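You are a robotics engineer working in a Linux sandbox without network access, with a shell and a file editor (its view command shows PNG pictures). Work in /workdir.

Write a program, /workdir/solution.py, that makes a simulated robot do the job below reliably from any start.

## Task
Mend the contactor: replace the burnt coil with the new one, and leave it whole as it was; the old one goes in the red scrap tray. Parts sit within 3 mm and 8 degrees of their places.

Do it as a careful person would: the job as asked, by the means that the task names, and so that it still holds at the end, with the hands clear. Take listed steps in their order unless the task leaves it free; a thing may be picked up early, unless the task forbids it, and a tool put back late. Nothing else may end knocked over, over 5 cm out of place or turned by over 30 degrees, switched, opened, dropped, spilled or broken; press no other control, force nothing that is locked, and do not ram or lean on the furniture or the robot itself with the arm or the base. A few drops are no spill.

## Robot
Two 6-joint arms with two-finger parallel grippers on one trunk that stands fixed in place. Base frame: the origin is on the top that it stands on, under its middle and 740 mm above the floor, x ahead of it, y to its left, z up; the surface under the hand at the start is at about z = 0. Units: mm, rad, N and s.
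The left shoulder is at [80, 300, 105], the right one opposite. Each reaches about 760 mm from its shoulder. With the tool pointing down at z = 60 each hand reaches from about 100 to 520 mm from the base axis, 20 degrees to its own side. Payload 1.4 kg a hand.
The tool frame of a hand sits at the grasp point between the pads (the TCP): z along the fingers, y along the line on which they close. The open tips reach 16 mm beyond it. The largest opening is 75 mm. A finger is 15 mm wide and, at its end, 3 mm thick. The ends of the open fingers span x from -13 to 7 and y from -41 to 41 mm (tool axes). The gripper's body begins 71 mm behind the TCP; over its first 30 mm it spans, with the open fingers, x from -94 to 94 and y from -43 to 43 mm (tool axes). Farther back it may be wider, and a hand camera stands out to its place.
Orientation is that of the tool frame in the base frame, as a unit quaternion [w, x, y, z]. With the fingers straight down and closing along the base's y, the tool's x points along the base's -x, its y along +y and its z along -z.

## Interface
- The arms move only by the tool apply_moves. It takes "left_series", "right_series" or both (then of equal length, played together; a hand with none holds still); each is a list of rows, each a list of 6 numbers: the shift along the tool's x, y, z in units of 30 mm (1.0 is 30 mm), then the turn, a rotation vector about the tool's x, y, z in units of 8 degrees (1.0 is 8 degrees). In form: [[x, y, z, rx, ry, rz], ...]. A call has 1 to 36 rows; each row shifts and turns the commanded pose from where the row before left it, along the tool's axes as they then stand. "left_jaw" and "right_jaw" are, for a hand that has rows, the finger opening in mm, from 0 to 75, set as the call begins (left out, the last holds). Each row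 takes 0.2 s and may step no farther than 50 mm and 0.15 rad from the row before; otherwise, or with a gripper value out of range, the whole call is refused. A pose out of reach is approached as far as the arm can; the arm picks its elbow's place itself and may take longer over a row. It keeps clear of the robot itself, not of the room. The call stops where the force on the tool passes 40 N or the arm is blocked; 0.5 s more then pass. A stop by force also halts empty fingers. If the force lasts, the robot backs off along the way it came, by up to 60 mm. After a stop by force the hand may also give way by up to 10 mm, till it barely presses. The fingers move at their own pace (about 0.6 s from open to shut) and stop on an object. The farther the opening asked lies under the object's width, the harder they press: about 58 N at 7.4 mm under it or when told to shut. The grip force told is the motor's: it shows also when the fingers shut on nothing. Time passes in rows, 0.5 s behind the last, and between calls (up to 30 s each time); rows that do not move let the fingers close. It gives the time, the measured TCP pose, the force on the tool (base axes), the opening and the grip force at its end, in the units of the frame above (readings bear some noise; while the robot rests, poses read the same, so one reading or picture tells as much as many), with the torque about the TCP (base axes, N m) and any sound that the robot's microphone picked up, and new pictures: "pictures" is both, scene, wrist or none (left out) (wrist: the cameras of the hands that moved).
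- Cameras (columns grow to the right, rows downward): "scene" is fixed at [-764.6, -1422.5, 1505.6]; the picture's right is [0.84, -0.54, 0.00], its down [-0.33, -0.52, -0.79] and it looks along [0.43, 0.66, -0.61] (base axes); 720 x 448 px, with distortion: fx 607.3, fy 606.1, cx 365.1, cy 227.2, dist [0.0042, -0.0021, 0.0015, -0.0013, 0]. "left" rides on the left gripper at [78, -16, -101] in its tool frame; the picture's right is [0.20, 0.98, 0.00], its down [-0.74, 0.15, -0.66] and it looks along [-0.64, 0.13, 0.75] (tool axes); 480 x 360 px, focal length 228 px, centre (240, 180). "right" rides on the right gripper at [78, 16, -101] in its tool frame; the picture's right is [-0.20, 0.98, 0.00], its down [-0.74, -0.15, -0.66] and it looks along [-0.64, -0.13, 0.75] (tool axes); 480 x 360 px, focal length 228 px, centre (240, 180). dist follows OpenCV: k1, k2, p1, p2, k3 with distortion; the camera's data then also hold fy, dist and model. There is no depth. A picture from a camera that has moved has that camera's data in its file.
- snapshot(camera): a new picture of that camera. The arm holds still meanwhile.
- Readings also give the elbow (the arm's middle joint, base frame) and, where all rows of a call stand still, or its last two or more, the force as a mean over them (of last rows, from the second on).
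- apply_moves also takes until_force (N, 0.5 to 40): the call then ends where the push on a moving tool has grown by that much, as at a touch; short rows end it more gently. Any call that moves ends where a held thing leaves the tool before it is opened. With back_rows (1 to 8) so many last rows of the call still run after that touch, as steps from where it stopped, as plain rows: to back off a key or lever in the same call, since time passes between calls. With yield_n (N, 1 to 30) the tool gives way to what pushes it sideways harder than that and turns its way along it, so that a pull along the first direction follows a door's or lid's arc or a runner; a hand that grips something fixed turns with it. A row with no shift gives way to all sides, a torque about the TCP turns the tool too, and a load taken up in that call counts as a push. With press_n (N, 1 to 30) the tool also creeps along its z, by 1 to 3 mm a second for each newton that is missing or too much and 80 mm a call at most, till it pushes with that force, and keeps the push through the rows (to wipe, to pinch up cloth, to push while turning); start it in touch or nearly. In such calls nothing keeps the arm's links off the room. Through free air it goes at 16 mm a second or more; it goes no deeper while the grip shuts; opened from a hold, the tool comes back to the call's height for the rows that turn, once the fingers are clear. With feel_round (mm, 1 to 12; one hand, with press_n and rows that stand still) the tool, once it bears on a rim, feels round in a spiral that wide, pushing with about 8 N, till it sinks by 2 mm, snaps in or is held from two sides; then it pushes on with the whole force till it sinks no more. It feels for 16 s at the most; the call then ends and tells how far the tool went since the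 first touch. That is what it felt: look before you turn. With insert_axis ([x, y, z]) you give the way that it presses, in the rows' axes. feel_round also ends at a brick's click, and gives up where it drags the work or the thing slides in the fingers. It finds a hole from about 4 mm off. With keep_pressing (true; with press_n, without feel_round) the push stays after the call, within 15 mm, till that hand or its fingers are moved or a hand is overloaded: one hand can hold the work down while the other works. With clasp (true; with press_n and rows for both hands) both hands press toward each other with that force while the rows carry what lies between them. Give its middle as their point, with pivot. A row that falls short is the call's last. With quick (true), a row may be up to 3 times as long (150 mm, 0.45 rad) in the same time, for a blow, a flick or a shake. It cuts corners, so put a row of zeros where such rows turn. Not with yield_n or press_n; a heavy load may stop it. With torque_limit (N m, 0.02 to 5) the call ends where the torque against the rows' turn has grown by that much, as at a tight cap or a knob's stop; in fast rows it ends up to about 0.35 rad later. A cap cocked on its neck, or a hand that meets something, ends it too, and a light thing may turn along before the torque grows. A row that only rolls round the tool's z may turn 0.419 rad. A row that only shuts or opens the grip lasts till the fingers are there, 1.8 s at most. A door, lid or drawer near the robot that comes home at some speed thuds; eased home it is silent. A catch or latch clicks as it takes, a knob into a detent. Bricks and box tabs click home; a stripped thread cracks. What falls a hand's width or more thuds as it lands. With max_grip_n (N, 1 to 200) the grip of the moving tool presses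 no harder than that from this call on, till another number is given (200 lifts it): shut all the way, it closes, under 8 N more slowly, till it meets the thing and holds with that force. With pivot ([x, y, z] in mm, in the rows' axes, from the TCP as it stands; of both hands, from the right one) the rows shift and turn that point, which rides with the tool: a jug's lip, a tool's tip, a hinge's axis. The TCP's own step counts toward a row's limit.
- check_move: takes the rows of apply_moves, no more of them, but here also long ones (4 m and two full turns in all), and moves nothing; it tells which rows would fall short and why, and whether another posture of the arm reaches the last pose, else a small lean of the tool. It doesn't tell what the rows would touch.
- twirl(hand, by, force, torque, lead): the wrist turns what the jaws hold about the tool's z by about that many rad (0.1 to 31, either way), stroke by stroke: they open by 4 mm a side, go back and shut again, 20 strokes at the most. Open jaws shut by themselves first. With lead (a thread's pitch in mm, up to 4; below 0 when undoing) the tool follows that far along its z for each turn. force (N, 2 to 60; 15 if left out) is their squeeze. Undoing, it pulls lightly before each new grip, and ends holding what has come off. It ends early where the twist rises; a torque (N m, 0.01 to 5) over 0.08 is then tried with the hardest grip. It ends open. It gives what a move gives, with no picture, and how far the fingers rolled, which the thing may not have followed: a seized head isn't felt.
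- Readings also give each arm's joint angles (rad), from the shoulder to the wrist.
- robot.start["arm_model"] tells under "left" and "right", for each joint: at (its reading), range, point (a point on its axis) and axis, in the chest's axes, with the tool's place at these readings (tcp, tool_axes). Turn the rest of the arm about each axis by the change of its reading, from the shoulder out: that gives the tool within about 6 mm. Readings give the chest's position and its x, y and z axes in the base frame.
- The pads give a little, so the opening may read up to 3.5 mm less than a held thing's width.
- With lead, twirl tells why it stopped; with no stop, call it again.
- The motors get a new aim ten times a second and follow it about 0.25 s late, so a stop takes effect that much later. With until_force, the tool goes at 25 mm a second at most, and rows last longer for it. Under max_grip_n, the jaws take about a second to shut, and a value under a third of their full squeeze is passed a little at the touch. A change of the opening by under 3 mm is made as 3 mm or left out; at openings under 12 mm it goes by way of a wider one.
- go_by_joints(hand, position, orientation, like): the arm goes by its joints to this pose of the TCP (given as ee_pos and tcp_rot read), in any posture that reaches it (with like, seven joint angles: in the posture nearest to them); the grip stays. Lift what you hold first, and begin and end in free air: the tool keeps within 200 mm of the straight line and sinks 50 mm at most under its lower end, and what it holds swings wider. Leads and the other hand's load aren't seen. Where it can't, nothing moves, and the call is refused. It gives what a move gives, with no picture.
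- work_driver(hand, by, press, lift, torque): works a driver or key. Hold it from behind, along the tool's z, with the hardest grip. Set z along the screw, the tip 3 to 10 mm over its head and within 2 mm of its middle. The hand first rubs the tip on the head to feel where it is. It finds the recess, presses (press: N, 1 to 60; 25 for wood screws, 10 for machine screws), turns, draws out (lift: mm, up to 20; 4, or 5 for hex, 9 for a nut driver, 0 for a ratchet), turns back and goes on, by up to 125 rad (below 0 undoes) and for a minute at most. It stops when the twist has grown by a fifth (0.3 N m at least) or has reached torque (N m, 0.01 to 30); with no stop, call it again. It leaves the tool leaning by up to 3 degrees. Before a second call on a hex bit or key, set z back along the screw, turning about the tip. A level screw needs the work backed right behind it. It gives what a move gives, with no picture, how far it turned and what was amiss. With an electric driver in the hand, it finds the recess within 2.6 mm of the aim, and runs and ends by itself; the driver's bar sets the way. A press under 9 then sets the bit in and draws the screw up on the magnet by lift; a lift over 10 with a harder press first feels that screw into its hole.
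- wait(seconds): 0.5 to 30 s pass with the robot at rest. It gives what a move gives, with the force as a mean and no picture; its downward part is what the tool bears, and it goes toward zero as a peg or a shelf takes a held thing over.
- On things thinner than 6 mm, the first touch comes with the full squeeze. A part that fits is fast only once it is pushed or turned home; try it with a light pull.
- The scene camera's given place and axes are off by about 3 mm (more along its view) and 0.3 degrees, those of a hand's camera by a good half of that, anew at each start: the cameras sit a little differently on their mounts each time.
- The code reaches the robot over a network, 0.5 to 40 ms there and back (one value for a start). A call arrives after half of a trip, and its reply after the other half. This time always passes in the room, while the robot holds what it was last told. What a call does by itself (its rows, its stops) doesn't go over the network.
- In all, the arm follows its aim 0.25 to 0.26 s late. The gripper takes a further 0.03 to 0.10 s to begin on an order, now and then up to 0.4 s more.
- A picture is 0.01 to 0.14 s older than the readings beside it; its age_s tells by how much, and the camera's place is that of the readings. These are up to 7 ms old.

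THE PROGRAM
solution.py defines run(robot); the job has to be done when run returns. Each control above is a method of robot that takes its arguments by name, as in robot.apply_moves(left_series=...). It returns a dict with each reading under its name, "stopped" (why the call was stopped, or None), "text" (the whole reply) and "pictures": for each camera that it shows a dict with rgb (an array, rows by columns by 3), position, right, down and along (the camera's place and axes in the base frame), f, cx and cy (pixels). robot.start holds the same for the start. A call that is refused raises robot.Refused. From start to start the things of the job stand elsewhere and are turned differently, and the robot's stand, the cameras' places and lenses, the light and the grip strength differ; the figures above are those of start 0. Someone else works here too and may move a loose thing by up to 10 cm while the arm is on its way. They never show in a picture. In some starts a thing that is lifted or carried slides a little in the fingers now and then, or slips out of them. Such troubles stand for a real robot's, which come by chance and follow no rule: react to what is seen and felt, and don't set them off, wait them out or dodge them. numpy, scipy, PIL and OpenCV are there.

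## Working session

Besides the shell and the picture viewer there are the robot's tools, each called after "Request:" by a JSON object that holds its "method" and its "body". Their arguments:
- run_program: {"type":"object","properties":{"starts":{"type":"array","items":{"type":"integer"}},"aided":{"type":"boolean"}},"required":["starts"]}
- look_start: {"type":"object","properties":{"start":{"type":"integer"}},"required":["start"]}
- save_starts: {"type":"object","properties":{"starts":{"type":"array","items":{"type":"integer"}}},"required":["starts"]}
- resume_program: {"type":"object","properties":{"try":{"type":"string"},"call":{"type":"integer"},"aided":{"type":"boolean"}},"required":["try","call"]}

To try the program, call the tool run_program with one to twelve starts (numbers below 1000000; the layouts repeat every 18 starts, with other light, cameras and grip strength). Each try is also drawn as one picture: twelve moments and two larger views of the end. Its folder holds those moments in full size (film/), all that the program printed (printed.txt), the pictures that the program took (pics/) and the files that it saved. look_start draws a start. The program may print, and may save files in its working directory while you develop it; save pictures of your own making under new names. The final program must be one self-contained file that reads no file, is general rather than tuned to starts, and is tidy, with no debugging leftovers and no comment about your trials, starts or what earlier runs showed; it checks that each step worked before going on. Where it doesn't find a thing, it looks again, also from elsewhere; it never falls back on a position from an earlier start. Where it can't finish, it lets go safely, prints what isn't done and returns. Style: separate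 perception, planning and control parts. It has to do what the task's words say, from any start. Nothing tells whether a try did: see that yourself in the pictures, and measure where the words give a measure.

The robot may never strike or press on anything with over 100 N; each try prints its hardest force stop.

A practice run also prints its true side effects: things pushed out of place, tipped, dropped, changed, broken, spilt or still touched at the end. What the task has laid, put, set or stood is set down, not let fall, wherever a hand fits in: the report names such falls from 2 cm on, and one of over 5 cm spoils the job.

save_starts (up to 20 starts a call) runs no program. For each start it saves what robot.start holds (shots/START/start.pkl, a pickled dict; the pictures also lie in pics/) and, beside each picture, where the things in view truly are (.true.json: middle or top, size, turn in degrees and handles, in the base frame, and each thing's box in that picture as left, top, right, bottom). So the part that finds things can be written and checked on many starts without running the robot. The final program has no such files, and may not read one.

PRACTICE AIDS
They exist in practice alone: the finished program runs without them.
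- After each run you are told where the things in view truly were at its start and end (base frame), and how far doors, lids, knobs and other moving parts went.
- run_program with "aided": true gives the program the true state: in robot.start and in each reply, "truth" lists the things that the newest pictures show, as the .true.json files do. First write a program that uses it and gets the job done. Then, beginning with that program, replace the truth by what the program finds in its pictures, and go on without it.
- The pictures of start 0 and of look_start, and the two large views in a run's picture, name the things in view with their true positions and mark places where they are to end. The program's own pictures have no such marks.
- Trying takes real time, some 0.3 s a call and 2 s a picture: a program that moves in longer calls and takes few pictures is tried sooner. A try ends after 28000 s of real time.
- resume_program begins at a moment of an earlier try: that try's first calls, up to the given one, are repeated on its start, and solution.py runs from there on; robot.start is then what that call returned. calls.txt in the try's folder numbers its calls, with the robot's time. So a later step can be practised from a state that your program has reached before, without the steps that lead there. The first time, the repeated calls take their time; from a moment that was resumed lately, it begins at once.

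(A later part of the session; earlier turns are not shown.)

```bash
cd /workdir && cat src/4_control.py
```

```text
# =============================================================================
# Control
# =============================================================================

class Hand:
    """One arm and its gripper. Postures and poses are true ones, not the motors' readings."""

    FRICTION = np.radians([.26, .5, .5, .4, .4, .38])   # how far a command has to lead its joint
    LANDING = np.radians(.12)                           # how far off a joint comes to rest
    WEIGHTS = np.array([45, 45, 45, 1, 1, .4])          # what counts in a pose's error

    def __init__(self, robot, side, calibration):
        self.robot, self.side, self.calibration = robot, side, calibration
        self.arm = Kinematics(robot.start, side)
        self.heard = ''
        self._read(robot.start)
        self.mount = inv(self.arm.tool(self.reading)) @ reported_camera(robot.start['pictures'][side])
        self.command, self.friction, self.sag = self.reading.copy(), self.FRICTION.copy(), np.zeros(6)
        self.load, self.load_width = None, 0
        self.load_pose = self.gripped_at = None   # in the tool frame: now, and at its last firm hold

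    def _read(self, reply):
        self.reading = np.array(reply[f'{self.side}_joint angles'])[JOINTS]
        self.opening = reply[f'{self.side}_grip_width']
        self.squeeze = reply[f'{self.side}_finger_force']
        self.force = np.array(reply[f'{self.side}_force'])
        self.heard += str(reply.get('heard') or '')

    @property
    def joints(self):
        return self.reading + self.calibration.joint_errors(self.side)

    @property
    def pose(self):
        return self.arm.tool(self.joints)

    @property
    def held_pose(self):
        return self.pose @ self.load_pose

    @property
    def slipped(self):
        """Whether the part that it took has left the fingers."""
        return self.load is not None and self.opening < self.load_width - 5

    def bodies(self, slack, joints=None):
        """The arm, the gripper and what it holds, as they are or in another posture."""
        joints = self.joints if joints is None else joints
        tool = self.arm.tool(joints)
        bodies = [Body(self.arm.links(joints), slack=slack),
                  Body(gripper_shape(round(self.opening)), tool, slack)]
        if self.load is not None:
            bodies.append(Body(SHAPES[self.load], tool @ self.load_pose, slack + 1))
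        return bodies

    # ---- talking to the robot

    def _rows(self, commands):
        tools = self.arm.tool(np.array([self.command, *commands]))
        steps = inv(tools[:-1]) @ tools[1:]
        return np.c_[steps[:, :3, 3] / 30, rotvec(steps[:, :3, :3]) / np.radians(8)].tolist()

    def _paced(self, commands, pace):
        """Commands respaced into rows of at most pace mm, which start and end gently."""
        commands = np.array([self.command, *commands])
        rows = np.array(self._rows(commands[1:]))
        effort = np.maximum(np.linalg.norm(rows[:, :3], axis=1) * 30 / pace,
                            np.linalg.norm(rows[:, 3:], axis=1) * 1.3)
        marks = np.r_[0, np.cumsum(effort + 1e-9)]
        count = int(marks[-1]) + 3
        speeds = np.minimum(1, np.minimum(np.arange(count), np.arange(count)[::-1]) / 3 + 1 / 3)
        at = np.cumsum(speeds) / speeds.sum() * marks[-1]
        return np.transpose([np.interp(at, marks, joint) for joint in commands.T])

    def _send(self, commands, **options):
        """Play commands, row by row. Tells whether they ran to their end."""
        commands = np.array([*commands, commands[-1]])
        for first in range(0, len(commands), 36):
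            batch, before = commands[first:first + 36], self.reading
            try:
                reply = self.robot.apply_moves(**{f'{self.side}_series': self._rows(batch)}, **options)
            except self.robot.Refused as refusal:
                raise Trouble(f'a move was refused: {refusal}') from refusal
            self._read(reply)
            self.calibration.loosen(self.side, np.abs(self.reading - before))
            short = 'out of reach' in reply['text']
            if not (reply['stopped'] or short):
                self.command = batch[-1]
            elif 'on the row' in str(reply['stopped']):
                way = between(np.array([self.command, *batch]), 8)
                apart = self.arm.tool(way)[:, :3, 3] - self.arm.tool(self.reading)[:3, 3]
                self.command = way[np.linalg.norm(apart, axis=1).argmin()]
            else:
                self.command = self.reading.copy()
            if self.slipped:
                raise Trouble(f'the {self.load} slipped out of the fingers')
            if short:
                raise Trouble(f'the {self.side} arm cannot go where it should')
            if reply['stopped']:
                return False
        return True

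    def can_follow(self, path):
        """Whether the robot finds nothing in the way of its arm along a path."""
        commands = path[np.linspace(0, len(path) - 1, min(len(path), 30)).astype(int)]
        rows = self._rows(commands - self.calibration.joint_errors(self.side))
        return 'would fall short' not in self.robot.check_move(**{f'{self.side}_series': rows})['text']

    # ---- moving through free air

    def follow(self, path, pace=28, **options):
        """Follow a path, leading each joint by its friction. Tells whether nothing stopped it."""
        path = np.array([self.reading, *path - self.calibration.joint_errors(self.side)])
        leads = [np.zeros(6)]
        for step in np.diff(path, axis=0):
            leads.append(np.clip(leads[-1] + 5 * step / self.friction, -1, 1))
        commands = path[1:] + self.sag + leads[1:] * self.friction
        if not self._send(self._paced(commands, pace), **options):
            return False
        turned = np.abs(self.reading - path[0])
        error = (path[-1] - self.reading).clip(-.01, .01) * (np.abs(leads[-1]) > .95) * (turned > .003)
        self.sag += error * np.where(turned.max() > .15, .55, .3)
        self.friction = np.clip(self.friction + .12 * error * leads[-1],
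                                .6 * self.FRICTION, 1.8 * self.FRICTION)
        return True

    def line(self, target):
        """The postures on the straight way to a tool pose."""
        start = self.pose
        twist = twist_between(start, target, start[:3, 3])
        count = int(np.linalg.norm(twist[3:]) / 2 + np.linalg.norm(twist[:3]) / .02) + 1
        path, room = self.arm.solve(np.array(
            [twisted(start, twist * i / count, start[:3, 3]) for i in range(1, count + 1)]))
        if room.min() < 0:
            raise Trouble(f'the {self.side} arm does not reach there')
        return path

    def error(self, target):
        """The weighted twist to a tool pose, about the held part's foot or the grasp point."""
        point = (self.pose if self.load is None else self.held_pose)[:3, 3]
        return twist_between(self.pose, target, point) * self.WEIGHTS, point

    def miss(self, target):
        return np.linalg.norm(self.error(target)[0])

    def nudge(self, target):
        """Make a small correction with few joints, as each one that moves lands a little off."""
        (error, point), (_, points, axes) = self.error(target), self.arm.chain(self.joints)
        effects = (np.c_[axes, np.cross(axes, point - points)] * self.WEIGHTS).T
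        choices = []
        for used in list(product((0, 1), repeat=6))[1:]:
            step = np.linalg.lstsq(effects * used, error, rcond=1e-6)[0]
            cost = np.sum((effects @ step - error) ** 2) + np.sum((self.LANDING * effects * used) ** 2)
            choices.append((cost, step))
        step = min(choices, key=lambda choice: choice[0])[1]
        step = np.sign(step) * np.maximum(np.abs(step), 1.3 * self.LANDING) * (np.abs(step) > 1e-4)
        self.follow(self.joints + step[None], 6)

    def go(self, target, tolerance=2., pace=14):
        """Go straight to a tool pose, and correct till the readings agree."""
        for _ in range(4):
            if self.miss(target) < tolerance:
                break
            if self.miss(target) < 4:
                self.nudge(target)
            elif not self.follow(self.line(target), pace):
                raise Trouble(f'the {self.side} hand met something')

    def rise(self, tool, height, stride=200):
        """Draw back from a tool pose as far toward a height as the arm can, stride by stride."""
        start = np.linalg.norm(self.pose[:3, 3] - tool[:3, 3])
        while height > start and self.arm.solve(backed(tool, height))[1] < .02:
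            height -= 5
        for back in np.linspace(start, height, int(np.ceil(max(0, height - start) / stride)) + 1)[1:]:
            self.go(backed(tool, back), 3 if stride < 50 else 6, 8 if stride < 50 else 14)

    # ---- moving in touch

    def feel_down(self, target):
        """Go down to a tool pose, ready to stop at a touch. Tells whether the way was free."""
        return (any(self.follow(self.line(target), 5, until_force=force) for force in (6, 9))
                or self.pose[2, 3] < target[2, 3] + 4)

    def shift(self, *offsets, pace=5):
        """Move the command through some offsets from where it is, whether or not the hand follows."""
        tool = self.arm.tool(self.command)
        commands, room = self.arm.solve(np.array([upright(*offset) @ tool for offset in offsets]))
        if room.min() < 0:
            raise Trouble(f'the {self.side} arm does not reach there')
        return self._send(self._paced(commands, pace))

    def bear_down(self, lag=5, most=25):
        """Sink till the hand stays behind its command: what it holds then rests on something."""
        height = self.pose[2, 3]
        for sunk in range(4, most + lag + 4, 4):
            self.shift((0, 0, -4))
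            if sunk - (height - self.pose[2, 3]) >= lag:
                return True
        return False

    def relax(self):
        """Stop pushing, and stay there."""
        self._send(self._paced([self.reading + self.sag], 6))

    # ---- the fingers

    def set_jaw(self, opening):
        self._send([self.command] * 3, **{f'{self.side}_jaw': float(opening)})

    def grasp(self, name, frame, width):
        """Close on a part at a pose, which that centres and squares between the pads."""
        self.set_jaw(width - 10)
        if abs(self.opening - width + 1) > 3.5 or self.squeeze < 8:
            raise Trouble(f'the fingers did not close on the {name}')
        held = inv(self.pose) @ frame
        across = held[:3, np.abs(held[1, :3]).argmax()]
        square = np.r_[np.cross(across * np.sign(across[1]), (0, 1, 0)), 0, -held[1, 3], 0]
        self.load, self.load_width = name, self.opening
        self.load_pose = self.gripped_at = twisted(held, square, np.array([0, held[1, 3], 0]))

    def release(self):
        """Open the fingers. Gives the pose in which the part was left."""
        self.relax()
        frame, self.load = self.held_pose, None
        self.set_jaw(jaw_gap(self.load_width + 1))
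        return frame
```

```bash
cd /workdir && cat src/5_job.py
```

```text
# =============================================================================
# The job
# =============================================================================

class Job:
    """Takes the contactor apart and puts it together again, checking each step.

    What comes next is always worked out from where things are, so it can go on after a trouble."""

    MOST_STEPS, MOST_TROUBLES = 70, 16

    def __init__(self, robot):
        self.robot, self.world = robot, World()
        self.hands = {side: Hand(robot, side, self.world.calibration) for side in HANDS}
        self.eyes = Eyes(robot, self.world, self.hands)
        self.planner = Planner(self.world, self.hands)
        self.handled = None     # the loose part that fingers are round, and may have pushed
        self.stuck = False      # whether the hands have stayed where a trouble stopped them
        self.unchecked = False  # whether a trouble may have shifted something in the contactor

    # ---- getting about

    def travel(self, hand, goal):
        if np.abs(goal - hand.joints).max() > .04:
            if not hand.follow(self.planner.route(hand, goal), 16 if hand.load else 28):
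                raise Trouble(f'the {hand.side} hand met something')

    def carry(self, hand, frame):
        """Bring the held part to a pose."""
        goal, room = hand.arm.solve(frame @ inv(hand.load_pose))
        if room < 0:
            raise Trouble(f'the {hand.side} arm does not reach there')
        self.travel(hand, goal)

    def park(self, but=None):
        for hand in self.hands.values():
            if hand is not but:
                self.travel(hand, self.planner.rest(hand))

    def feasible(self, hand, *tools):
        """Whether the robot can take a hand through some tool poses, its other arm parked."""
        self.park(but=hand)
        goals = hand.arm.solve(np.array(tools))[0]
        try:
            legs = [self.planner.route(hand, goals[0])[::4]]
            for start, goal in zip(goals, goals[1:]):
                far = np.abs(goal - start).max() > .6
                legs.append(self.planner.route(hand, goal, start)[4::4] if far else [goal])
        except Trouble:
            return False
        return hand.can_follow(np.vstack(legs))

    # ---- finding things

    def survey(self):
        """Find the leaflet, the contactor, the tray and the new coil."""
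        eyes, world, pictures = self.eyes, self.world, self.robot.start['pictures']
        world.lost = {name: upright(200) for name in ('scrap tray', 'new coil')}

        def views():
            return [eyes.view(name, picture) for name, picture in pictures.items()]

        eyes.find_leaflet(views())
        for inward in (.9, .3, 1.3):
            for hand in self.hands.values():
                self.travel(hand, self.planner.lookout(hand, inward))
            pictures = {name: eyes.picture(name) for name in pictures}
            if 'leaflet' not in world.loose:
                eyes.find_leaflet(views())
            if (world.contactor_found or eyes.find_contactor(views())) and 'leaflet' in world.loose:
                break
        if not world.contactor_found:
            raise Trouble('the contactor is nowhere to be seen')
        corrected = views()
        eyes.find_leaflet(corrected)
        for name in list(world.lost):
            eyes.find_standing(name, corrected, world.calibration.contactor[:3, 3], 420, least=1.5)

    def look_round(self, point, skip):
        """Views of a point: that of the scene camera, and those of a hand from two places."""
        views = []
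        for hand, joints in self.planner.viewpoints(point)[skip:skip + 6]:
            if len(views) < 2 and self.feasible(hand, hand.arm.tool(joints)):
                self.travel(hand, joints)
                views.append(self.eyes.view(hand.side))
        return [self.eyes.view('scene'), *views[::-1]]

    def hunt(self, name):
        """Look for a lost thing: round where it was last, then all over the bench."""
        last = self.world.lost[name][:3, 3]
        points = [np.array([x, y, 0]) for x, y in product((90, 330), (-380, -130, 130, 380))]
        points.sort(key=lambda point: np.linalg.norm(point - last))
        for point, skip in [(last, 0), (last, 2), *((point, 0) for point in points)]:
            views = self.look_round(point, skip)
            find = self.eyes.find_fallen if name in self.world.tumbled else self.eyes.find_standing
            if find(name, views, point, 220):
                return
        raise Trouble(f'the {name} is nowhere to be seen')

    def look_at(self, hand, name, view=None):
        """See where a thing is now. Tells by how much that is off where it was taken to be."""
        before, view = self.world.pose(name), view or self.eyes.view(hand.side)
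        if name in self.world.seated and not view.anchored:
            raise Trouble('the contactor does not show where it should')
        if not (self.eyes.sits if name in self.world.seated else self.eyes.find_again)(name, view):
            self.world.lose(name, before)
            raise Trouble(f'the {name} does not show where it should')
        twist = twist_between(before, self.world.pose(name), before[:3, 3])
        return np.linalg.norm(twist * (60, 60, 60, 1, 1, 1))

    # ---- taking a part

    def choose(self, name, place):
        """The best plan for a part that the robot can follow, and the tool pose that it begins at."""
        frame, source = self.world.pose(name), self.world.place_of(name)
        for _ in range(12):
            plans = self.planner.transfers(name, place)
            if not plans:
                break
            _, hand, grip, target, goal = plans[0]
            there, back = (self.planner.dip(name, at, grip, where)
                           for at, where in ((frame, source), (target, goal)))
            if self.feasible(hand, *there, *back):
                return plans[0], there[0]
            self.planner.refuse(hand, back[1] if self.feasible(hand, *there) else there[1])
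        raise Trouble(f'no hand can take the {name} to the {place}')

    def approach(self, name, place):
        """Bring the best hand, open, over a part, wherever that is by then. Gives the plan."""
        for _ in range(5):
            plan, start = self.choose(name, place)
            hand, astray = plan.hand, self.world.astray(name)
            if abs(hand.opening - jaw_gap(plan.grip.width)) > 3:
                hand.set_jaw(jaw_gap(plan.grip.width))
            self.travel(hand, hand.arm.solve(start)[0])
            if self.look_at(hand, name) < (9 if astray else 20) and self.world.astray(name) == astray:
                return plan
        raise Trouble(f'the {name} does not stay in one place')

    def take(self, name, place):
        """Pick a part up, ready for its way to a place. Gives the plan."""
        plan = self.approach(name, place)
        hand, source = plan.hand, self.world.place_of(name)

        def tool(back=0):
            return backed(self.world.pose(name) @ plan.grip.pose, back)

        clear = open_height(name, self.world.pose(name), tool())
        hand.go(tool(min(clear, hand.pose[2, 3] - tool()[2, 3])), 3)
        self.handled = name if name in self.world.loose else None
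        for back in (clear - 18, 0) if self.world.astray(name) else (0,):
            if not hand.feel_down(tool(back)):
                raise Trouble(f'the fingers met something on their way round the {name}')
            view = self.eyes.view(hand.side)
            if self.handled:
                self.eyes.refine(name, view)
            hand.go(tool(back), 1.6)
        frame, start = self.world.pose(name), tool()
        lift = self.planner.lift(name, frame, source)
        hand.grasp(name, frame, plan.grip.width)
        if name == 'cover' and source == 'contactor':
            self.unsnap(hand)
        self.handled = None
        self.world.forget(name)
        hand.rise(start, lift, 200 if source == 'bench' else 25)
        return plan

    def unsnap(self, hand):
        """Pull the cover up, harder and harder, till its catches let go."""
        height, hand.heard = hand.pose[2, 3], ''
        for _ in range(18):
            hand.shift((0, 0, 4))
            if 'pop' in hand.heard or hand.pose[2, 3] > height + 10:
                return
            if hand.force[2] < -34:
                break
        hand.release()
        raise Trouble('the cover does not come off')

    # ---- putting a part down

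    def put_down(self, hand, target, place):
        """Set the held part down on the bench or in the tray, and see that it stands there."""
        name, lift = hand.load, self.planner.lift(hand.load, target, place)
        for _ in range(3):
            self.carry(hand, raised(target, lift))
            view = self.eyes.view(hand.side)
            seen = self.eyes.measure_held(hand, view)
            if place == 'bench':
                self.check_spot(view, name, target)
                break
            target = inv(self.world.pose(place)) @ target
            moved = self.look_at(hand, place, view)
            target = self.world.pose(place) @ target
            if moved < 25:
                break
        tool = target @ inv(hand.load_pose)
        hand.go(raised(tool, min(lift, max(20, hand.pose[2, 3] - tool[2, 3]))), 4)
        hand.feel_down(raised(tool, 3))
        if not hand.bear_down() or hand.pose[2, 3] > tool[2, 3] + (10 if seen else 28):
            self.world.shunned.append(target[:3, 3])
            raise Trouble(f'the {name} did not come to rest on the {place}')
        self.world.put(name, settled(name, hand.release(), SHAPES[name].levels(target)[0]))
        self.handled = name
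        hand.rise(hand.pose, max(lift, open_height(name, target, hand.pose)))
        self.look_at(hand, name)
        self.handled = None

    def check_spot(self, view, name, target):
        """See that nothing has been moved to where a part is to be set down."""
        if len(self.world.shunned) < 4 and not self.eyes.bare(view, name, target):
            self.world.shunned.append(target[:3, 3])
            views = [view, self.eyes.view('scene')]
            for other, frame in list(self.world.loose.items()):
                if other != 'leaflet' and not self.world.astray(other):
                    self.eyes.find_standing(other, views, frame[:3, 3], 130, least=3.9)
            raise Trouble(f'the place for the {name} is not free')

    def line_up(self, hand, aim, height, tolerance):
        """Bring the held part over a pose in its seat's frame, by what the camera shows of both."""
        for _ in range(7):
            view = self.eyes.view(hand.side)
            if not self.eyes.measure_held(hand, view):
                raise Trouble(f'the {hand.load} does not show in the fingers')
            if not view.anchored and tolerance < 2:
                raise Trouble(f'the seat of the {hand.load} does not show')
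            level = np.clip(self.offset(hand)[2], height - 1.5, height + 3)
            goal = raised(self.world.seat(hand.load) @ aim, level) @ inv(hand.load_pose)
            if hand.miss(goal) < tolerance:
                return
            if hand.miss(goal) < 4:
                hand.nudge(goal)
            else:
                hand.go(goal, 3)
            tolerance *= 1.1

    def offset(self, hand):
        """Where the held part is in its seat's frame."""
        return (inv(self.world.seat(hand.load)) @ hand.held_pose)[:3, 3]

    def sink(self, hand, aim, height):
        """Lower the held part to a height over its seat, or into it. Tells whether it got there."""
        frame = raised(self.world.seat(hand.load) @ aim, max(height, 2))
        free = hand.feel_down(frame @ inv(hand.load_pose))
        if free and height:
            return True
        if not height:
            hand.bear_down()
        self.eyes.measure_held(hand, self.eyes.view(hand.side))
        if self.offset(hand)[2] > height + 3.8:
            return False
        return bool(height) or hand.load != 'cover' or self.snap(hand)

    def fit_in(self, hand, target):
        """Seat the held part in the contactor, and see that it sits there.

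        Where it hangs on a rim, it is lifted and tried again a little to one side."""
        name, gates, misses = hand.load, PARTS[hand.load].gates, []
        turn = upright(yaw=np.pi * ((inv(self.world.seat(name)) @ target)[0, 0] < 0))
        self.carry(hand, raised(self.world.seat(name) @ turn, gates[0] + 3))
        hand.heard = ''
        for gate, below in zip(gates, (*gates[1:], 0)):
            while True:
                aim = upright(*likeliest_seat(misses)) @ turn
                self.line_up(hand, aim, gate, 2.5 if gate == gates[0] else .9)
                if self.sink(hand, aim, below):
                    break
                misses.append(self.offset(hand))
                if len(misses) == 14:
                    raise Trouble(f'the {name} does not go into its seat')
                hand.relax()
                hand.go(raised(hand.pose, max(3, gate + 1 - misses[-1][2])), 2.5, 8)
        frame = hand.release()
        self.world.seated += (name,)
        self.world.tumbled.discard(name)
        hand.rise(hand.pose, open_height(name, frame, hand.pose))
        self.look_at(hand, name)

    def snap(self, hand):
        """Press the cover down, harder and harder. Tells whether its catches took."""
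        for _ in range(18):
            taken = 'snap' in hand.heard or 'click' in hand.heard
            hand.shift((0, 0, -4))
            if taken or hand.force[2] > 33:
                break
        return 'snap' in hand.heard or 'click' in hand.heard

    def bring(self, name, place):
        plan = self.take(name, place)
        if plan.place == 'contactor':
            self.fit_in(plan.hand, plan.target)
        else:
            self.put_down(plan.hand, plan.target, plan.place)

    # ---- after a trouble

    def back_off(self, hand):
        """Take stock of what a hand holds, and draw it up out of whatever it is in."""
        if hand.slipped:
            self.world.lose(hand.load, hand.held_pose)
            hand.load = None
        hand.relax()
        if hand.load:
            self.world.forget(hand.load)
            hand.rise(hand.pose, self.planner.escape(hand), 25)
        else:
            if hand.squeeze > 5:
                hand.set_jaw(jaw_gap(hand.opening))
            hand.rise(hand.pose, 160 - hand.pose[2, 3])

    def unload(self, hand):
        """Put what a hand holds on the bench, to take it afresh from there."""
        self.eyes.measure_held(hand, self.eyes.view(hand.side))
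        for plan in self.planner.unloadings(hand)[:8]:
            tool = plan.target @ plan.grip.pose
            if self.feasible(hand, raised(tool, 30), tool):
                return self.put_down(hand, plan.target, 'bench')
        raise Trouble(f'there is no place for the {hand.load}')

    def recover(self):
        if self.handled in self.world.loose:
            self.world.lose(self.handled, self.world.loose[self.handled])
        self.handled = None
        for hand in self.hands.values():
            self.back_off(hand)
        self.stuck = False

    # ---- the whole

    def steps_left(self):
        """The parts that still have to be brought somewhere, in order, each with its place."""
        seated, steps = self.world.seated, []
        if 'burnt coil' in seated:
            steps, seated = [(name, 'bench') for name in seated[:0:-1]], ()
        if not self.world.in_tray('burnt coil'):
            steps.append(('burnt coil', 'scrap tray'))
        return steps + [(name, 'contactor') for name in MENDED[len(seated):]]

    def advance(self):
        """Do what comes next. Tells whether anything was left to do."""
        world = self.world
        laden = [hand for hand in self.hands.values() if hand.load]
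        strays = [name for name in world.loose if world.astray(name)
                  and not (name == 'burnt coil' and world.in_tray(name))]
        if self.stuck:
            self.recover()
        elif not world.contactor_found:
            self.survey()
        elif laden:
            self.unload(laden[0])
        elif world.lost:
            self.hunt(next(iter(world.lost)))
        elif strays:
            self.bring(max(strays, key=lambda name: world.pose(name)[2, 3]), 'bench')
        elif self.unchecked and 'new coil' in world.seated:
            self.approach(world.seated[-1], 'bench')
            self.unchecked = False
        elif self.steps_left():
            self.unchecked = False
            self.bring(*self.steps_left()[0])
        else:
            self.park()
            return False
        return True

    def work(self):
        """Do the job. Tells whether it is done."""
        troubles = 0
        for _ in range(self.MOST_STEPS):
            try:
                if not self.advance():
                    return True
            except Trouble as trouble:
                print(f'Trouble: {trouble}.')
                troubles += 1
                self.stuck = self.unchecked = True
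                self.planner.whim = min(troubles - 1, 4)
                if troubles == self.MOST_TROUBLES:
                    break
        return False

    def let_go(self):
        """Leave off: set down what is held, at worst right where it is, and take the hands away."""
        with suppress(Trouble):
            self.recover()
        for hand in self.hands.values():
            with suppress(Trouble):
                if hand.load:
                    self.unload(hand)
            with suppress(Trouble):
                if hand.load:
                    hand.feel_down(raised(hand.pose, -SHAPES[hand.load].levels(hand.held_pose)[0]))
                    hand.bear_down()
                    hand.release()
            with suppress(Trouble):
                self.back_off(hand)
                self.travel(hand, self.planner.rest(hand))


def run(robot):
    job = Job(robot)
    if job.work():
        print('Done: the new coil is in, the contactor is whole, the burnt coil is in the scrap tray.')
    else:
        job.let_go()
        print('Not done:', '; '.join(f'{name} to the {place}' for name, place in job.steps_left()))
```

```bash
cd /workdir && cat dev/hooks.py dev/shim.py dev/solution_shim.py dev/build.sh dev/ed.py dev/state.py dev/cover_test.py dev/lg dev/ar
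```

```text
for _n in [n for n,v in vars(c.Job).items() if callable(v) and not n.startswith('_') and n not in('steps_left','offset','advance','work')]:
    hook(c.Job,_n,before=True)
for _n in ('go','feel_down','bear_down','grasp','release','rise'):
    if hasattr(c.Hand,_n): hook(c.Hand,_n,before=True)
_track=c.track
def track(view,shape,guess,doubt,others=(),*a,**k):
    m=_track(view,shape,guess,doubt,others,*a,**k); S.last=(view,shape,guess,m,others); return m
c.track=track
_upd=c.Calibration.update
def upd(self,J,tw,match):
    noise=c.inv(match.information+c.inv(c.scatter(1,300)))*2+c.scatter(.0008,.12)
    mah=tw@np.linalg.solve(J@self.covariance@J.T+noise,tw)
    r=_upd(self,J,tw,match); S.upd=(tw,f'{r} mah {mah:.0f}/{300*match.quality**3+match.support/20:.0f} q0={match.quality:.2f}'); return r
c.Calibration.update=upd
def a_view(self,view,name,picture=None):
    w=self.world
    if w.contactor_found:
        b=w.contactor(); m=c.fit(view,b.shape,b.pose,c.scatter(.001,.1),w.bodies('contactor'),(1.5,))
        tw,ok=getattr(S,'upd',None) or (np.zeros(6),None); S.upd=None
        log(f'view {name} anchored={view.anchored} q={m.quality:.2f} n={m.support:.0f} innov {np.degrees(tw[:3])} {tw[3:]} {ok} C={desc(b.pose)}')
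        overlay('view_'+name,view,[(b.shape,b.pose,w.bodies('contactor'))])
hook(c.Eyes,'view',a_view)
_locate=c.Search.locate
def locate(self,seeds,hints=()):
    t0=time.process_time(); s=_locate(self,seeds,hints); shape=self.shape
    name=([n for n,v in c.SHAPES.items() if v is shape]+['contactor'])[0]
    r=np.ptp(seeds[:,0,3])/2; kind='fallen' if self.terrain else 'standing'
    log(f'locate {name} {kind} r{r:.0f} merit {s.merit:.1f} score {s.score:.2f} q {s.match.quality:.2f} n {s.match.support:.0f} {desc(s.match.pose)} up {s.match.pose[2,:3]}',err(name,s.match.pose) if name in c.SHAPES else '',f'{time.process_time()-t0:.1f}s')
    if s.merit>0: overlay(f'loc_{name}_{r:.0f}',self.views[-1],[(shape,s.match.pose,self.bodies)])
    return s
c.Search.locate=locate
_held=c.Eyes.measure_held
def measure_held(self,hand,view):
    before=hand.held_pose; g0=hand.gripped_at; r=_held(self,hand,view); shape=c.SHAPES[hand.load]
    _,_,_,m,others=S.last; T=hand.held_pose; slid='SLID' if hand.gripped_at is not g0 else ''; tw=c.twist_between(before,T,c.apply(before,shape.centre))
    rel=c.inv(self.world.calibration.contactor)@T
    log(f'held {hand.load} {r}{slid} q {m.quality:.2f} n {m.support:.0f} change {np.degrees(tw[:3])} {tw[3:]} rel {rel[:3,3]} {np.degrees(c.rotvec(rel[:3,:3]))}',err(hand.load,T))
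    keep=view.blockers; view.blockers=[b for b in keep if b.shape is not shape]
    overlay('held_'+hand.load,view,[(shape,T,others)]); view.blockers=keep
    return r
c.Eyes.measure_held=measure_held
def a_seated(self,r,name,view,*a,**k):
    view,shape,guess,m,others=S.last; rel=c.inv(guess)@m.pose
    log(f'sits {name} {r} q {m.quality:.2f} n {m.support:.0f} rel {rel[:3,3]} {np.degrees(c.rotvec(rel[:3,:3]))}',err(name,m.pose))
    overlay('seated_'+name,view,[(shape,m.pose,others)])
hook(c.Eyes,'sits',a_seated)
def a_refine(self,r,name,view):
    view,shape,guess,m,others=S.last; rel=c.inv(guess)@m.pose
    log(f'refine {name} q {m.quality:.2f} n {m.support:.0f} rel {rel[:3,3]} {np.degrees(c.rotvec(rel[:3,:3]))}',err(name,m.pose))
    overlay('refine_'+name,view,[(shape,m.pose,others)])
hook(c.Eyes,'refine',a_refine)
def a_bare(self,r,view,name,frame):
    shape=c.SHAPES[name]
    points=c.apply(frame,c.lattice(shape.low-15,shape.high+15,7))*(1,1,0)
    pixels=view.project(points[view.sees(points,self.world.bodies())])[0]
    column,row=pixels.round().astype(int).T
    log(f'bare {r} {(view.odds[c.BENCH,row,column]<-1.8).sum()}/{len(pixels)} of {len(points)}')
hook(c.Eyes,'bare',a_bare)
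def _plans(label):
    def wrap(f):
        def g(self,*a):
            t0=time.process_time(); plans=f(self,*a)
            log(f'{label} {[x for x in a if isinstance(x,str)]} {len(plans)} plans {time.process_time()-t0:.1f}s')
            for p in plans[:2]:
                log(f'  plan cost {p.cost:.1f} {p.hand.side} w{p.grip.width:.0f} grip-tilt {np.degrees(np.pi-c.slant(p.grip.pose)):.0f} {p.place} target {desc(p.target)}')
            return plans
        return g
    return wrap
c.Planner.transfers=_plans('transfers')(c.Planner.transfers)
c.Planner.unloadings=_plans('unloadings')(c.Planner.unloadings)
def a_feas(self,r,*a):
    if not r: log('NOT feasible')
hook(c.Job,'feasible',a_feas)
S.moves=[]
_send=c.Hand._send
def send(self,commands,**o):
    r0,c0=self.reading.copy(),self.command.copy()
    try: return _send(self,commands,**o)
    finally:
        S.moves.append(dict(n=S.n,side=self.side,r0=r0,c0=c0,cmds=np.array(commands),c1=self.command.copy(),r1=self.reading.copy(),opt=o,load=self.load,fr=getattr(self,'friction',np.zeros((2,6))).copy()))
        pickle.dump(S.moves,open('moves.pkl','wb'))
c.Hand._send=send
def a_init(self,r,*a): S.job=self
hook(c.Job,'__init__',a_init)
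for _n in ('nudge',): hook(c.Hand,_n,before=True)
_View=c.View.__init__
def vinit(self,picture,camera,blockers,*a):
    _View(self,picture,camera,blockers,*a); self.picture=picture
c.View.__init__=vinit
def keep_view(self,view,name,picture=None):
    os.makedirs('vw',exist_ok=True)
    pic={k:v for k,v in view.picture.items() if k!='rgb'}; pic['png']=cv2.imencode('.png',np.asarray(view.picture['rgb']))[1]
    pickle.dump(dict(pic=pic,camera=view.camera,blockers=[(np.array(b.shape.planes),b.shape.materials,b.pose,b.slack,[n for n,v in c.SHAPES.items() if v is b.shape]) for b in view.blockers],doubt=view.doubt,anchored=view.anchored,world=self.world,
        truth={k:t for k,(n,t) in S.truth.items() if n>=S.pic},gripped={k:h.gripped_at for k,h in self.hands.items()},C=S.C,hands={k:(h.pose,h.opening,h.load,h.load_pose) for k,h in self.hands.items()}),open(f'vw/{S.n:03d}_{name}.pkl','wb'))
hook(c.Eyes,'view',keep_view)

# ---- drops let in on purpose, for practice (dev/drops.json: {"start key": [[part, nth carrying call, share], ...]})
import json
_inner=c.Hand._send
S.drops=None; S.count={}
def dropping(self,commands,**o):
    if S.drops is None:
        S.drops=[]
        if os.path.exists('/workdir/dev/drops.json'):
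            cfg=json.load(open('/workdir/dev/drops.json'))
            rng=np.random.default_rng([cfg['seed'],int(abs(self.robot.start['pictures']['scene']['position'][0])*1000)])
            for _ in range(cfg['count']):
                S.drops.append([str(rng.choice(list(c.PARTS),p=cfg['p'])),int(rng.integers(1,3)),rng.random()])
            log('DROPS',S.drops)
    job=S.job
    if self.load and getattr(S,'carrying',0) and len(commands)>4 and not o:
        S.count[self.load]=S.count.get(self.load,0)+1
        for d in S.drops:
            if d[0]==self.load and d[1]<=S.count[self.load]:
                S.drops.remove(d); k=max(1,int(len(commands)*d[2]))
                _inner(self,commands[:k])
                log('INJECT drop',self.load,desc(self.held_pose))
                name,self.load=self.load,None
                _inner(self,[self.command]*3,**{f'{self.side}_jaw':float(min(75,self.load_width+12))})
                w=self.load_width; self.load=name
                return _inner(self,[self.command]*3,**{f'{self.side}_jaw':float(max(0,w-10))})
    return _inner(self,commands,**o)
c.Hand._send=dropping
_carry=c.Job.carry
def carry(self,*a):
    S.carrying=1
    try: return _carry(self,*a)
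    finally: S.carrying=0
c.Job.carry=carry
"""development wrapper: logs calls, estimates against the truth, and overlays"""
import sys,time,pickle,traceback,os,functools
sys.path.insert(0,'/workdir/dev')
import numpy as np, cv2
import core as c, show
np.set_printoptions(precision=2,suppress=True,linewidth=200)
NAMES={'cover':'contactor cover','armature':'steel armature','scrap tray':'red scrap tray','leaflet':'contactor leaflet'}
class S: C=None; log=None; n=0; t=0; truth={}; pic=0; job=None; depth=0; draw=True
def log(*a):
    print(f'[{S.n:3d} t{S.t:6.1f}]','  '*S.depth,*a,file=S.log,flush=True)
def save_state():
    j=S.job
    if j is None: return
    os.makedirs('st',exist_ok=True)
    pickle.dump((j.world,{k:{a:b for a,b in vars(h).items() if a!='robot'} for k,h in j.hands.items()}),open(f'st/{S.n}.pkl','wb'))
def load_job(robot,run,n):
    S.log=open('log.txt','w'); install(); S.n=n; robot=Robot(robot)
    world,hands=pickle.load(open(f'/workdir/runs/{run}/st/{n}.pkl','rb'))
    j=c.Job.__new__(c.Job); j.robot,j.world,j.hands=robot,world,{}
    for k,d in hands.items():
        h=c.Hand.__new__(c.Hand); h.gripped_at=d['load_pose']; vars(h).update(d); h.robot=robot; j.hands[k]=h
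    j.eyes=c.Eyes(robot,world,j.hands); j.planner=c.Planner(world,j.hands); S.job=j
    j.handled,j.stuck,j.unchecked=None,False,False
    for k,val in vars(c.World()).items():
        if not hasattr(world,k): setattr(world,k,val)
    return j
class Robot:
    def __init__(s,r):
        s.r=r; s.start=r.start; s.Refused=r.Refused; s.note(r.start)
    def note(s,rep):
        if 'time' in rep: S.t=rep['time']
        for t in rep.get('truth') or []:
            if 'centre' in t: S.truth[t['name']]=(S.n,t)
            if 'centre' in t and S.C is None and t['name']=='contactor cover' and abs(t['centre'][2]-70)<1: S.C=c.upright(*t['centre'][:2],0,np.radians(t['yaw']+90))
    def __getattr__(s,name):
        f=getattr(s.r,name)
        def g(**k):
            save_state(); S.n+=1
            try: rep=f(**k)
            except s.r.Refused as e:
                log('REFUSED',name,e); raise
            s.note(rep)
            if name=='apply_moves':
                h='left' if 'left_series' in k else 'right'; rows=np.array(k[h+'_series'])
                opts={a:b for a,b in k.items() if 'series' not in a}
                log(f'move {h} {len(rows)}r d={rows[:,:3].sum(0)*30} {opts or ""} -> {np.array(rep[h+"_ee_pos"])} F{np.array(rep[h+"_force"])} w{rep[h+"_grip_width"]} g{rep[h+"_finger_force"]}',
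                    ('HEARD '+str(rep['heard'])) if rep.get('heard') else '', ('STOP '+str(rep['stopped'])) if rep['stopped'] else '', 'REACH' if 'out of reach' in rep['text'] else '')
            elif name=='check_move':
                if 'short' in rep['text']: log('check',rep['text'][:300])
            elif name=='snapshot':
                cam=k['camera']; S.pic=S.n
                log('snapshot',cam)
            else: log(name,k,rep.get('text','')[:200])
            return rep
        return g
def err(name,T):
    t=S.truth.get(NAMES.get(name,name))
    if not t or t[0]<S.pic: return ''
    t=t[1]; true=np.array(t['centre']); yaw=t['yaw']
    if S.C is not None and S.job is not None and S.job.world.contactor_found:
        T=c.inv(S.job.world.calibration.contactor)@T; true=c.apply(c.inv(S.C),true); yaw-=np.degrees(c.heading(S.C))
    ctr=c.apply(T,c.SHAPES[name].centre)
    dy=(np.degrees(c.heading(T))-yaw-90+45)%90-45
    return f'ERR {(ctr-true).round(1)} yaw {dy:.1f}'
def desc(T):
    return f'{T[:3,3]} yaw {np.degrees(c.heading(T)):.1f} tilt {np.degrees(np.arccos(min(1,abs(T[2,2])))):.1f}'
def overlay(tag,view,items):
    if not S.draw: return
    os.makedirs('ov',exist_ok=True)
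    cv2.imwrite(f'ov/{S.n:03d}_{tag.replace(" ","_")}.jpg',show.draw(view,items,2),[cv2.IMWRITE_JPEG_QUALITY,88])
def hook(cls,name,after=None,before=False):
    f=getattr(cls,name)
    @functools.wraps(f)
    def g(self,*a,**k):
        if before:
            log('>',name,*[x for x in a if isinstance(x,(str,int,float))],*[x.side for x in a if isinstance(x,c.Hand)]); S.depth+=1
        try: r=f(self,*a,**k)
        except c.Trouble as e:
            if before and not getattr(e,'logged',0): log('TROUBLE',repr(e)); e.logged=1
            raise
        finally:
            if before: S.depth-=1
        if after: after(self,r,*a,**k)
        return r
    setattr(cls,name,g)
def install():
    exec(open('/workdir/dev/hooks.py').read(),globals())
def run(robot):
    S.log=open('log.txt','w'); install(); t0=time.process_time()
    try: c.run(Robot(robot))
    except Exception:
        tb=traceback.format_exc(); log(tb); print(tb.strip().split('\n')[-1])
    print(f'calls {S.n} time {S.t:.0f} cpu {time.process_time()-t0:.0f}')
import sys; sys.path.insert(0,'/workdir/dev')
from shim import run
cd /workdir && cat src/[1-9]_*.py > dev/core.py
G,P,L,C,J=['/workdir/src/'+n for n in ('1_geometry.py','2_perception.py','3_planning.py','4_control.py','5_job.py')]
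H='/workdir/dev/hooks.py'
def sub(p,a,b,n=1):
    s=open(p).read(); assert s.count(a)>=1,(p,a); assert n!=1 or s.count(a)==1,(p,a,s.count(a)); open(p,'w').write(s.replace(a,b))
def span(p,a,b,new):
    s=open(p).read(); assert s.count(a)==1,(a,s.count(a)); i=s.index(a); j=s.index(b,i+1) if b else len(s); open(p,'w').write(s[:i]+new+s[j:])
"""offline job states"""
import sys,pickle,glob,types; sys.path.insert(0,'/workdir/dev')
import numpy as np, core as c
np.set_printoptions(precision=1,suppress=True,linewidth=200)
def job(run,n):
    run=glob.glob('/workdir/runs/'+run)[0]
    world,hands=pickle.load(open(f'{run}/st/{n}.pkl','rb'))
    for k,val in vars(c.World()).items():
        if not hasattr(world,k): setattr(world,k,val)
    j=c.Job.__new__(c.Job); j.robot,j.world,j.hands=None,world,{}
    for k,d in hands.items():
        h=c.Hand.__new__(c.Hand); h.gripped_at=d['load_pose']; vars(h).update(d); j.hands[k]=h
    j.eyes=c.Eyes(None,world,j.hands); j.planner=c.Planner(world,j.hands)
    return j
def park(j):
    for h in j.hands.values(): h.reading=j.planner.rest(h)-h.calibration.joint_errors(h.side)
def desc(T): return f'{T[:3,3]} up {T[2,:3]} yaw {np.degrees(c.heading(T)):.0f}'
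"""cover_test.py seed count: random fallen poses -> is there a chain of plans to upright?"""
from state import *
import time,copy
seed,count=map(int,sys.argv[1:3]); rng=np.random.default_rng(seed)
runs=[f'021_start{s}' for s in (0,1,2,4,7,9,11,13,14,15,16,17)]
def scene(run,name):
    """a state of that run in which the part is in the hand"""
    fs=sorted(int(f.split('/')[-1][:-4]) for f in glob.glob(f'/workdir/runs/{run}/st/*.pkl')); rng.shuffle(fs)
    for n in fs[:80]:
        j=job(run,n)
        for h in j.hands.values():
            if h.load==name and name not in j.world.seated and name not in j.world.loose and not j.world.lost: p=h.held_pose; h.load=None; return j,p
    return None,None
stats={}
for k in range(count):
    name=rng.choice(list(c.PARTS),p=[.27,.25,.28,.1,.1]); run=rng.choice(runs); j,p=scene(run,name)
    if j is None: continue
    park(j); w=j.world; sh=c.SHAPES[name]; mix=rng.random()
    mid=p[:2,3]*mix+w.calibration.contactor[:2,3]*(1-mix)+rng.normal(size=2)*35
    T=c.upright(*mid,300,rng.uniform(0,6.3))@c.pose(c.Rotation.random(random_state=int(rng.integers(1e9))).as_matrix(),(0,0,0))
    ter=c.Terrain([b for b in w.bodies(name,'leaflet')])
    for _ in range(3): T=ter.settle(sh,c.raised(T,30)[None])[0]
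    if c.gaps(c.apply(T,sh.skin),[c.Body(c.MAST),c.Body(c.FEET),w.body('leaflet')]).min()<0: continue
    w.loose[name]=T; w.tumbled.add(name); out=[]; t0=time.time(); first=desc(T); place=w.place_of(name)
    for step in range(5):
        if not w.astray(name): break
        plans=j.planner.transfers(name,'bench')
        if not plans: out.append('NONE'); break
        pl=plans[0]; out.append(f'{pl.cost:.0f}{pl.hand.side[0]}w{pl.grip.width}')
        w.loose[name]=c.settled(name,pl.target,0)
    else: out.append('LOOP')
    print(run[4:],name,place,first,out,f'{time.time()-t0:.0f}s',flush=True)
#!/bin/sh
# lg run from to : log lines between two call numbers
d=$(ls -d /workdir/runs/$1* | head -1)
awk -v a=$2 -v b=$3 '/^\[/{n=substr($0,2,index($0," t")-2)+0} n>=a&&n<=b' $d/log.txt | grep -v -E "snapshot|^ *(File|~|\^|try:|self\.|return)|> (go|nudge|travel|park|look_at)" | sed -E 's/ +/ /g; s/ t ?[0-9.]+\]/]/; s/ C=.*//; s/anchored=/a=/; s/ \{.until_force.: ([0-9]+)\}/ uf\1/' | cut -c1-${4:-200}
#!/bin/sh
# ar run [k] [before] [after] [width]: the log round the k-th trouble
d=$(ls -d /workdir/runs/$1* | head -1)
n=$(grep TROUBLE $d/log.txt | sed -n ${2:-1}p | sed -E 's/^\[ *([0-9]+).*/\1/')
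/workdir/dev/lg $1 $((n-${3:-3})) $((n+${4:-14})) ${5:-190} | grep -v -E "> (rise|feel_down|bear_down|feasible|carry|release|grasp|take|bring|back_off|approach)| view |50 None"
```

```bash
cd /workdir && ls runs | tail -15; grep -n -E "TROUBLE|> (bring|fit_in|unload|hunt)" runs/023_start8/log.txt | cut -c1-140; python dev/seatstats.py '023_*' 2>&1 | tail -30
```

```text
022_start0
022_start14
022_start7
023_start0
023_start10
023_start13
023_start14
023_start15
023_start17
023_start3
023_start4
023_start5
023_start6
023_start7
023_start8
17:[  5 t  10.9]  > bring cover bench
91:[ 36 t  78.9]  > bring contact carrier bench
149:[ 56 t 114.8]  > bring armature bench
206:[ 76 t 150.2]  > bring burnt coil scrap tray
268:[ 98 t 192.3]  > bring new coil contactor
297:[106 t 209.2]    > fit_in right
346:[124 t 234.3]  > bring armature contactor
383:[136 t 255.2]    > fit_in right
437:[156 t 281.8]  > bring contact carrier contactor
469:[166 t 299.4]    > fit_in right
533:[190 t 330.5]  > bring cover contactor
569:[202 t 353.4]    > fit_in right
   023_start15 r tilt 15 sinks 2 looks 6 err [ 0.8 -0.5 -0.3] n [424, 443]
   023_start5 r tilt 15 sinks 2 looks 7 err [ 2.  -0.1 -1. ] n [430, 455]
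   023_start6 l tilt 15 sinks 2 looks 5 err [ 1.   0.5 -1.2] n [422, 441]
   023_start8 r tilt 15 sinks 2 looks 8 err [ 0.5 -0.1  1. ] n [393, 428]
   023_start10 r tilt 20 sinks 2 looks 5 err [ 2.4  0.4 -1.2] n [422, 442]
   023_start14 r tilt 20 sinks 2 looks 6 err [ 0.9 -0.2  0.1] n [449, 454]
   023_start3 l tilt 20 sinks 3 looks 16 err [ 1.7  0.  -0.8] n [388, 414, 393]
   023_start17 r tilt 25 sinks 2 looks 15 err [ 1.3 -0.5 -1.5] n [373, 368]
contact carrier
   023_start0 l tilt 15 sinks 2 looks 5 err [ 0.9 -0.2 -1.2] n [295, 383]
   023_start10 l tilt 15 sinks 2 looks 5 err [ 0.2 -0.5 -1.1] n [296, 365]
   023_start13 l tilt 15 sinks 2 looks 6 err [ 0.6  0.1 -1.5] n [311, 379]
   023_start15 r tilt 15 sinks 2 looks 5 err [ 0.2  0.6 -1.4] n [292, 400]
   023_start17 r tilt 15 sinks 2 looks 7 err [ 0.   0.5 -1.4] n [372, 408]
   023_start3 l tilt 15 sinks 8 looks 36 err [-0.7 -0.4 -1.3] n [290, 381, 323]
   023_start5 r tilt 15 sinks 2 looks 5 err [ 0.4  0.2 -1.4] n [323, 390]
   023_start6 l tilt 15 sinks 2 looks 6 err [ 0.2 -0.5 -1.2] n [300, 376]
   023_start8 r tilt 15 sinks 3 looks 9 err [-0.2 -0.   0.4] n [286, 360, 379]
   023_start14 r tilt 20 sinks 2 looks 6 err [ 0.6 -0.1 -1.5] n [294, 379]
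cover
   023_start15 r tilt 15 sinks 3 looks 9 err [-0.1  0.   0. ] n [93, 128, 193]
   023_start17 r tilt 15 sinks 3 looks 13 err [-0.8  0.2  0.9] n [83, 113, 194]
   023_start8 r tilt 15 sinks 10 looks 71 err [ 4.6 -0.5  2.4] n [79, 111, 112]
   023_start14 r tilt 20 sinks 3 looks 6 err [ 0.3 -0.2 -0.3] n [91, 116, 174]
   023_start5 r tilt 20 sinks 3 looks 9 err [ 0.2  0.5 -0.4] n [73, 113, 158]
   023_start0 l tilt 25 sinks 3 looks 8 err [0.8 0.3 0.2] n [64, 116, 148]
   023_start10 l tilt 25 sinks 3 looks 8 err [ 1.2  0.4 -0.1] n [62, 111, 135]
   023_start13 l tilt 25 sinks 3 looks 8 err [ 0.4  0.4 -0.2] n [62, 112, 146]
   023_start3 l tilt 25 sinks 3 looks 8 err [ 0.8 -0.1  0. ] n [56, 102, 127]
   023_start6 l tilt 25 sinks 3 looks 10 err [ 0.1  0.1 -0.2] n [63, 110, 147]
```

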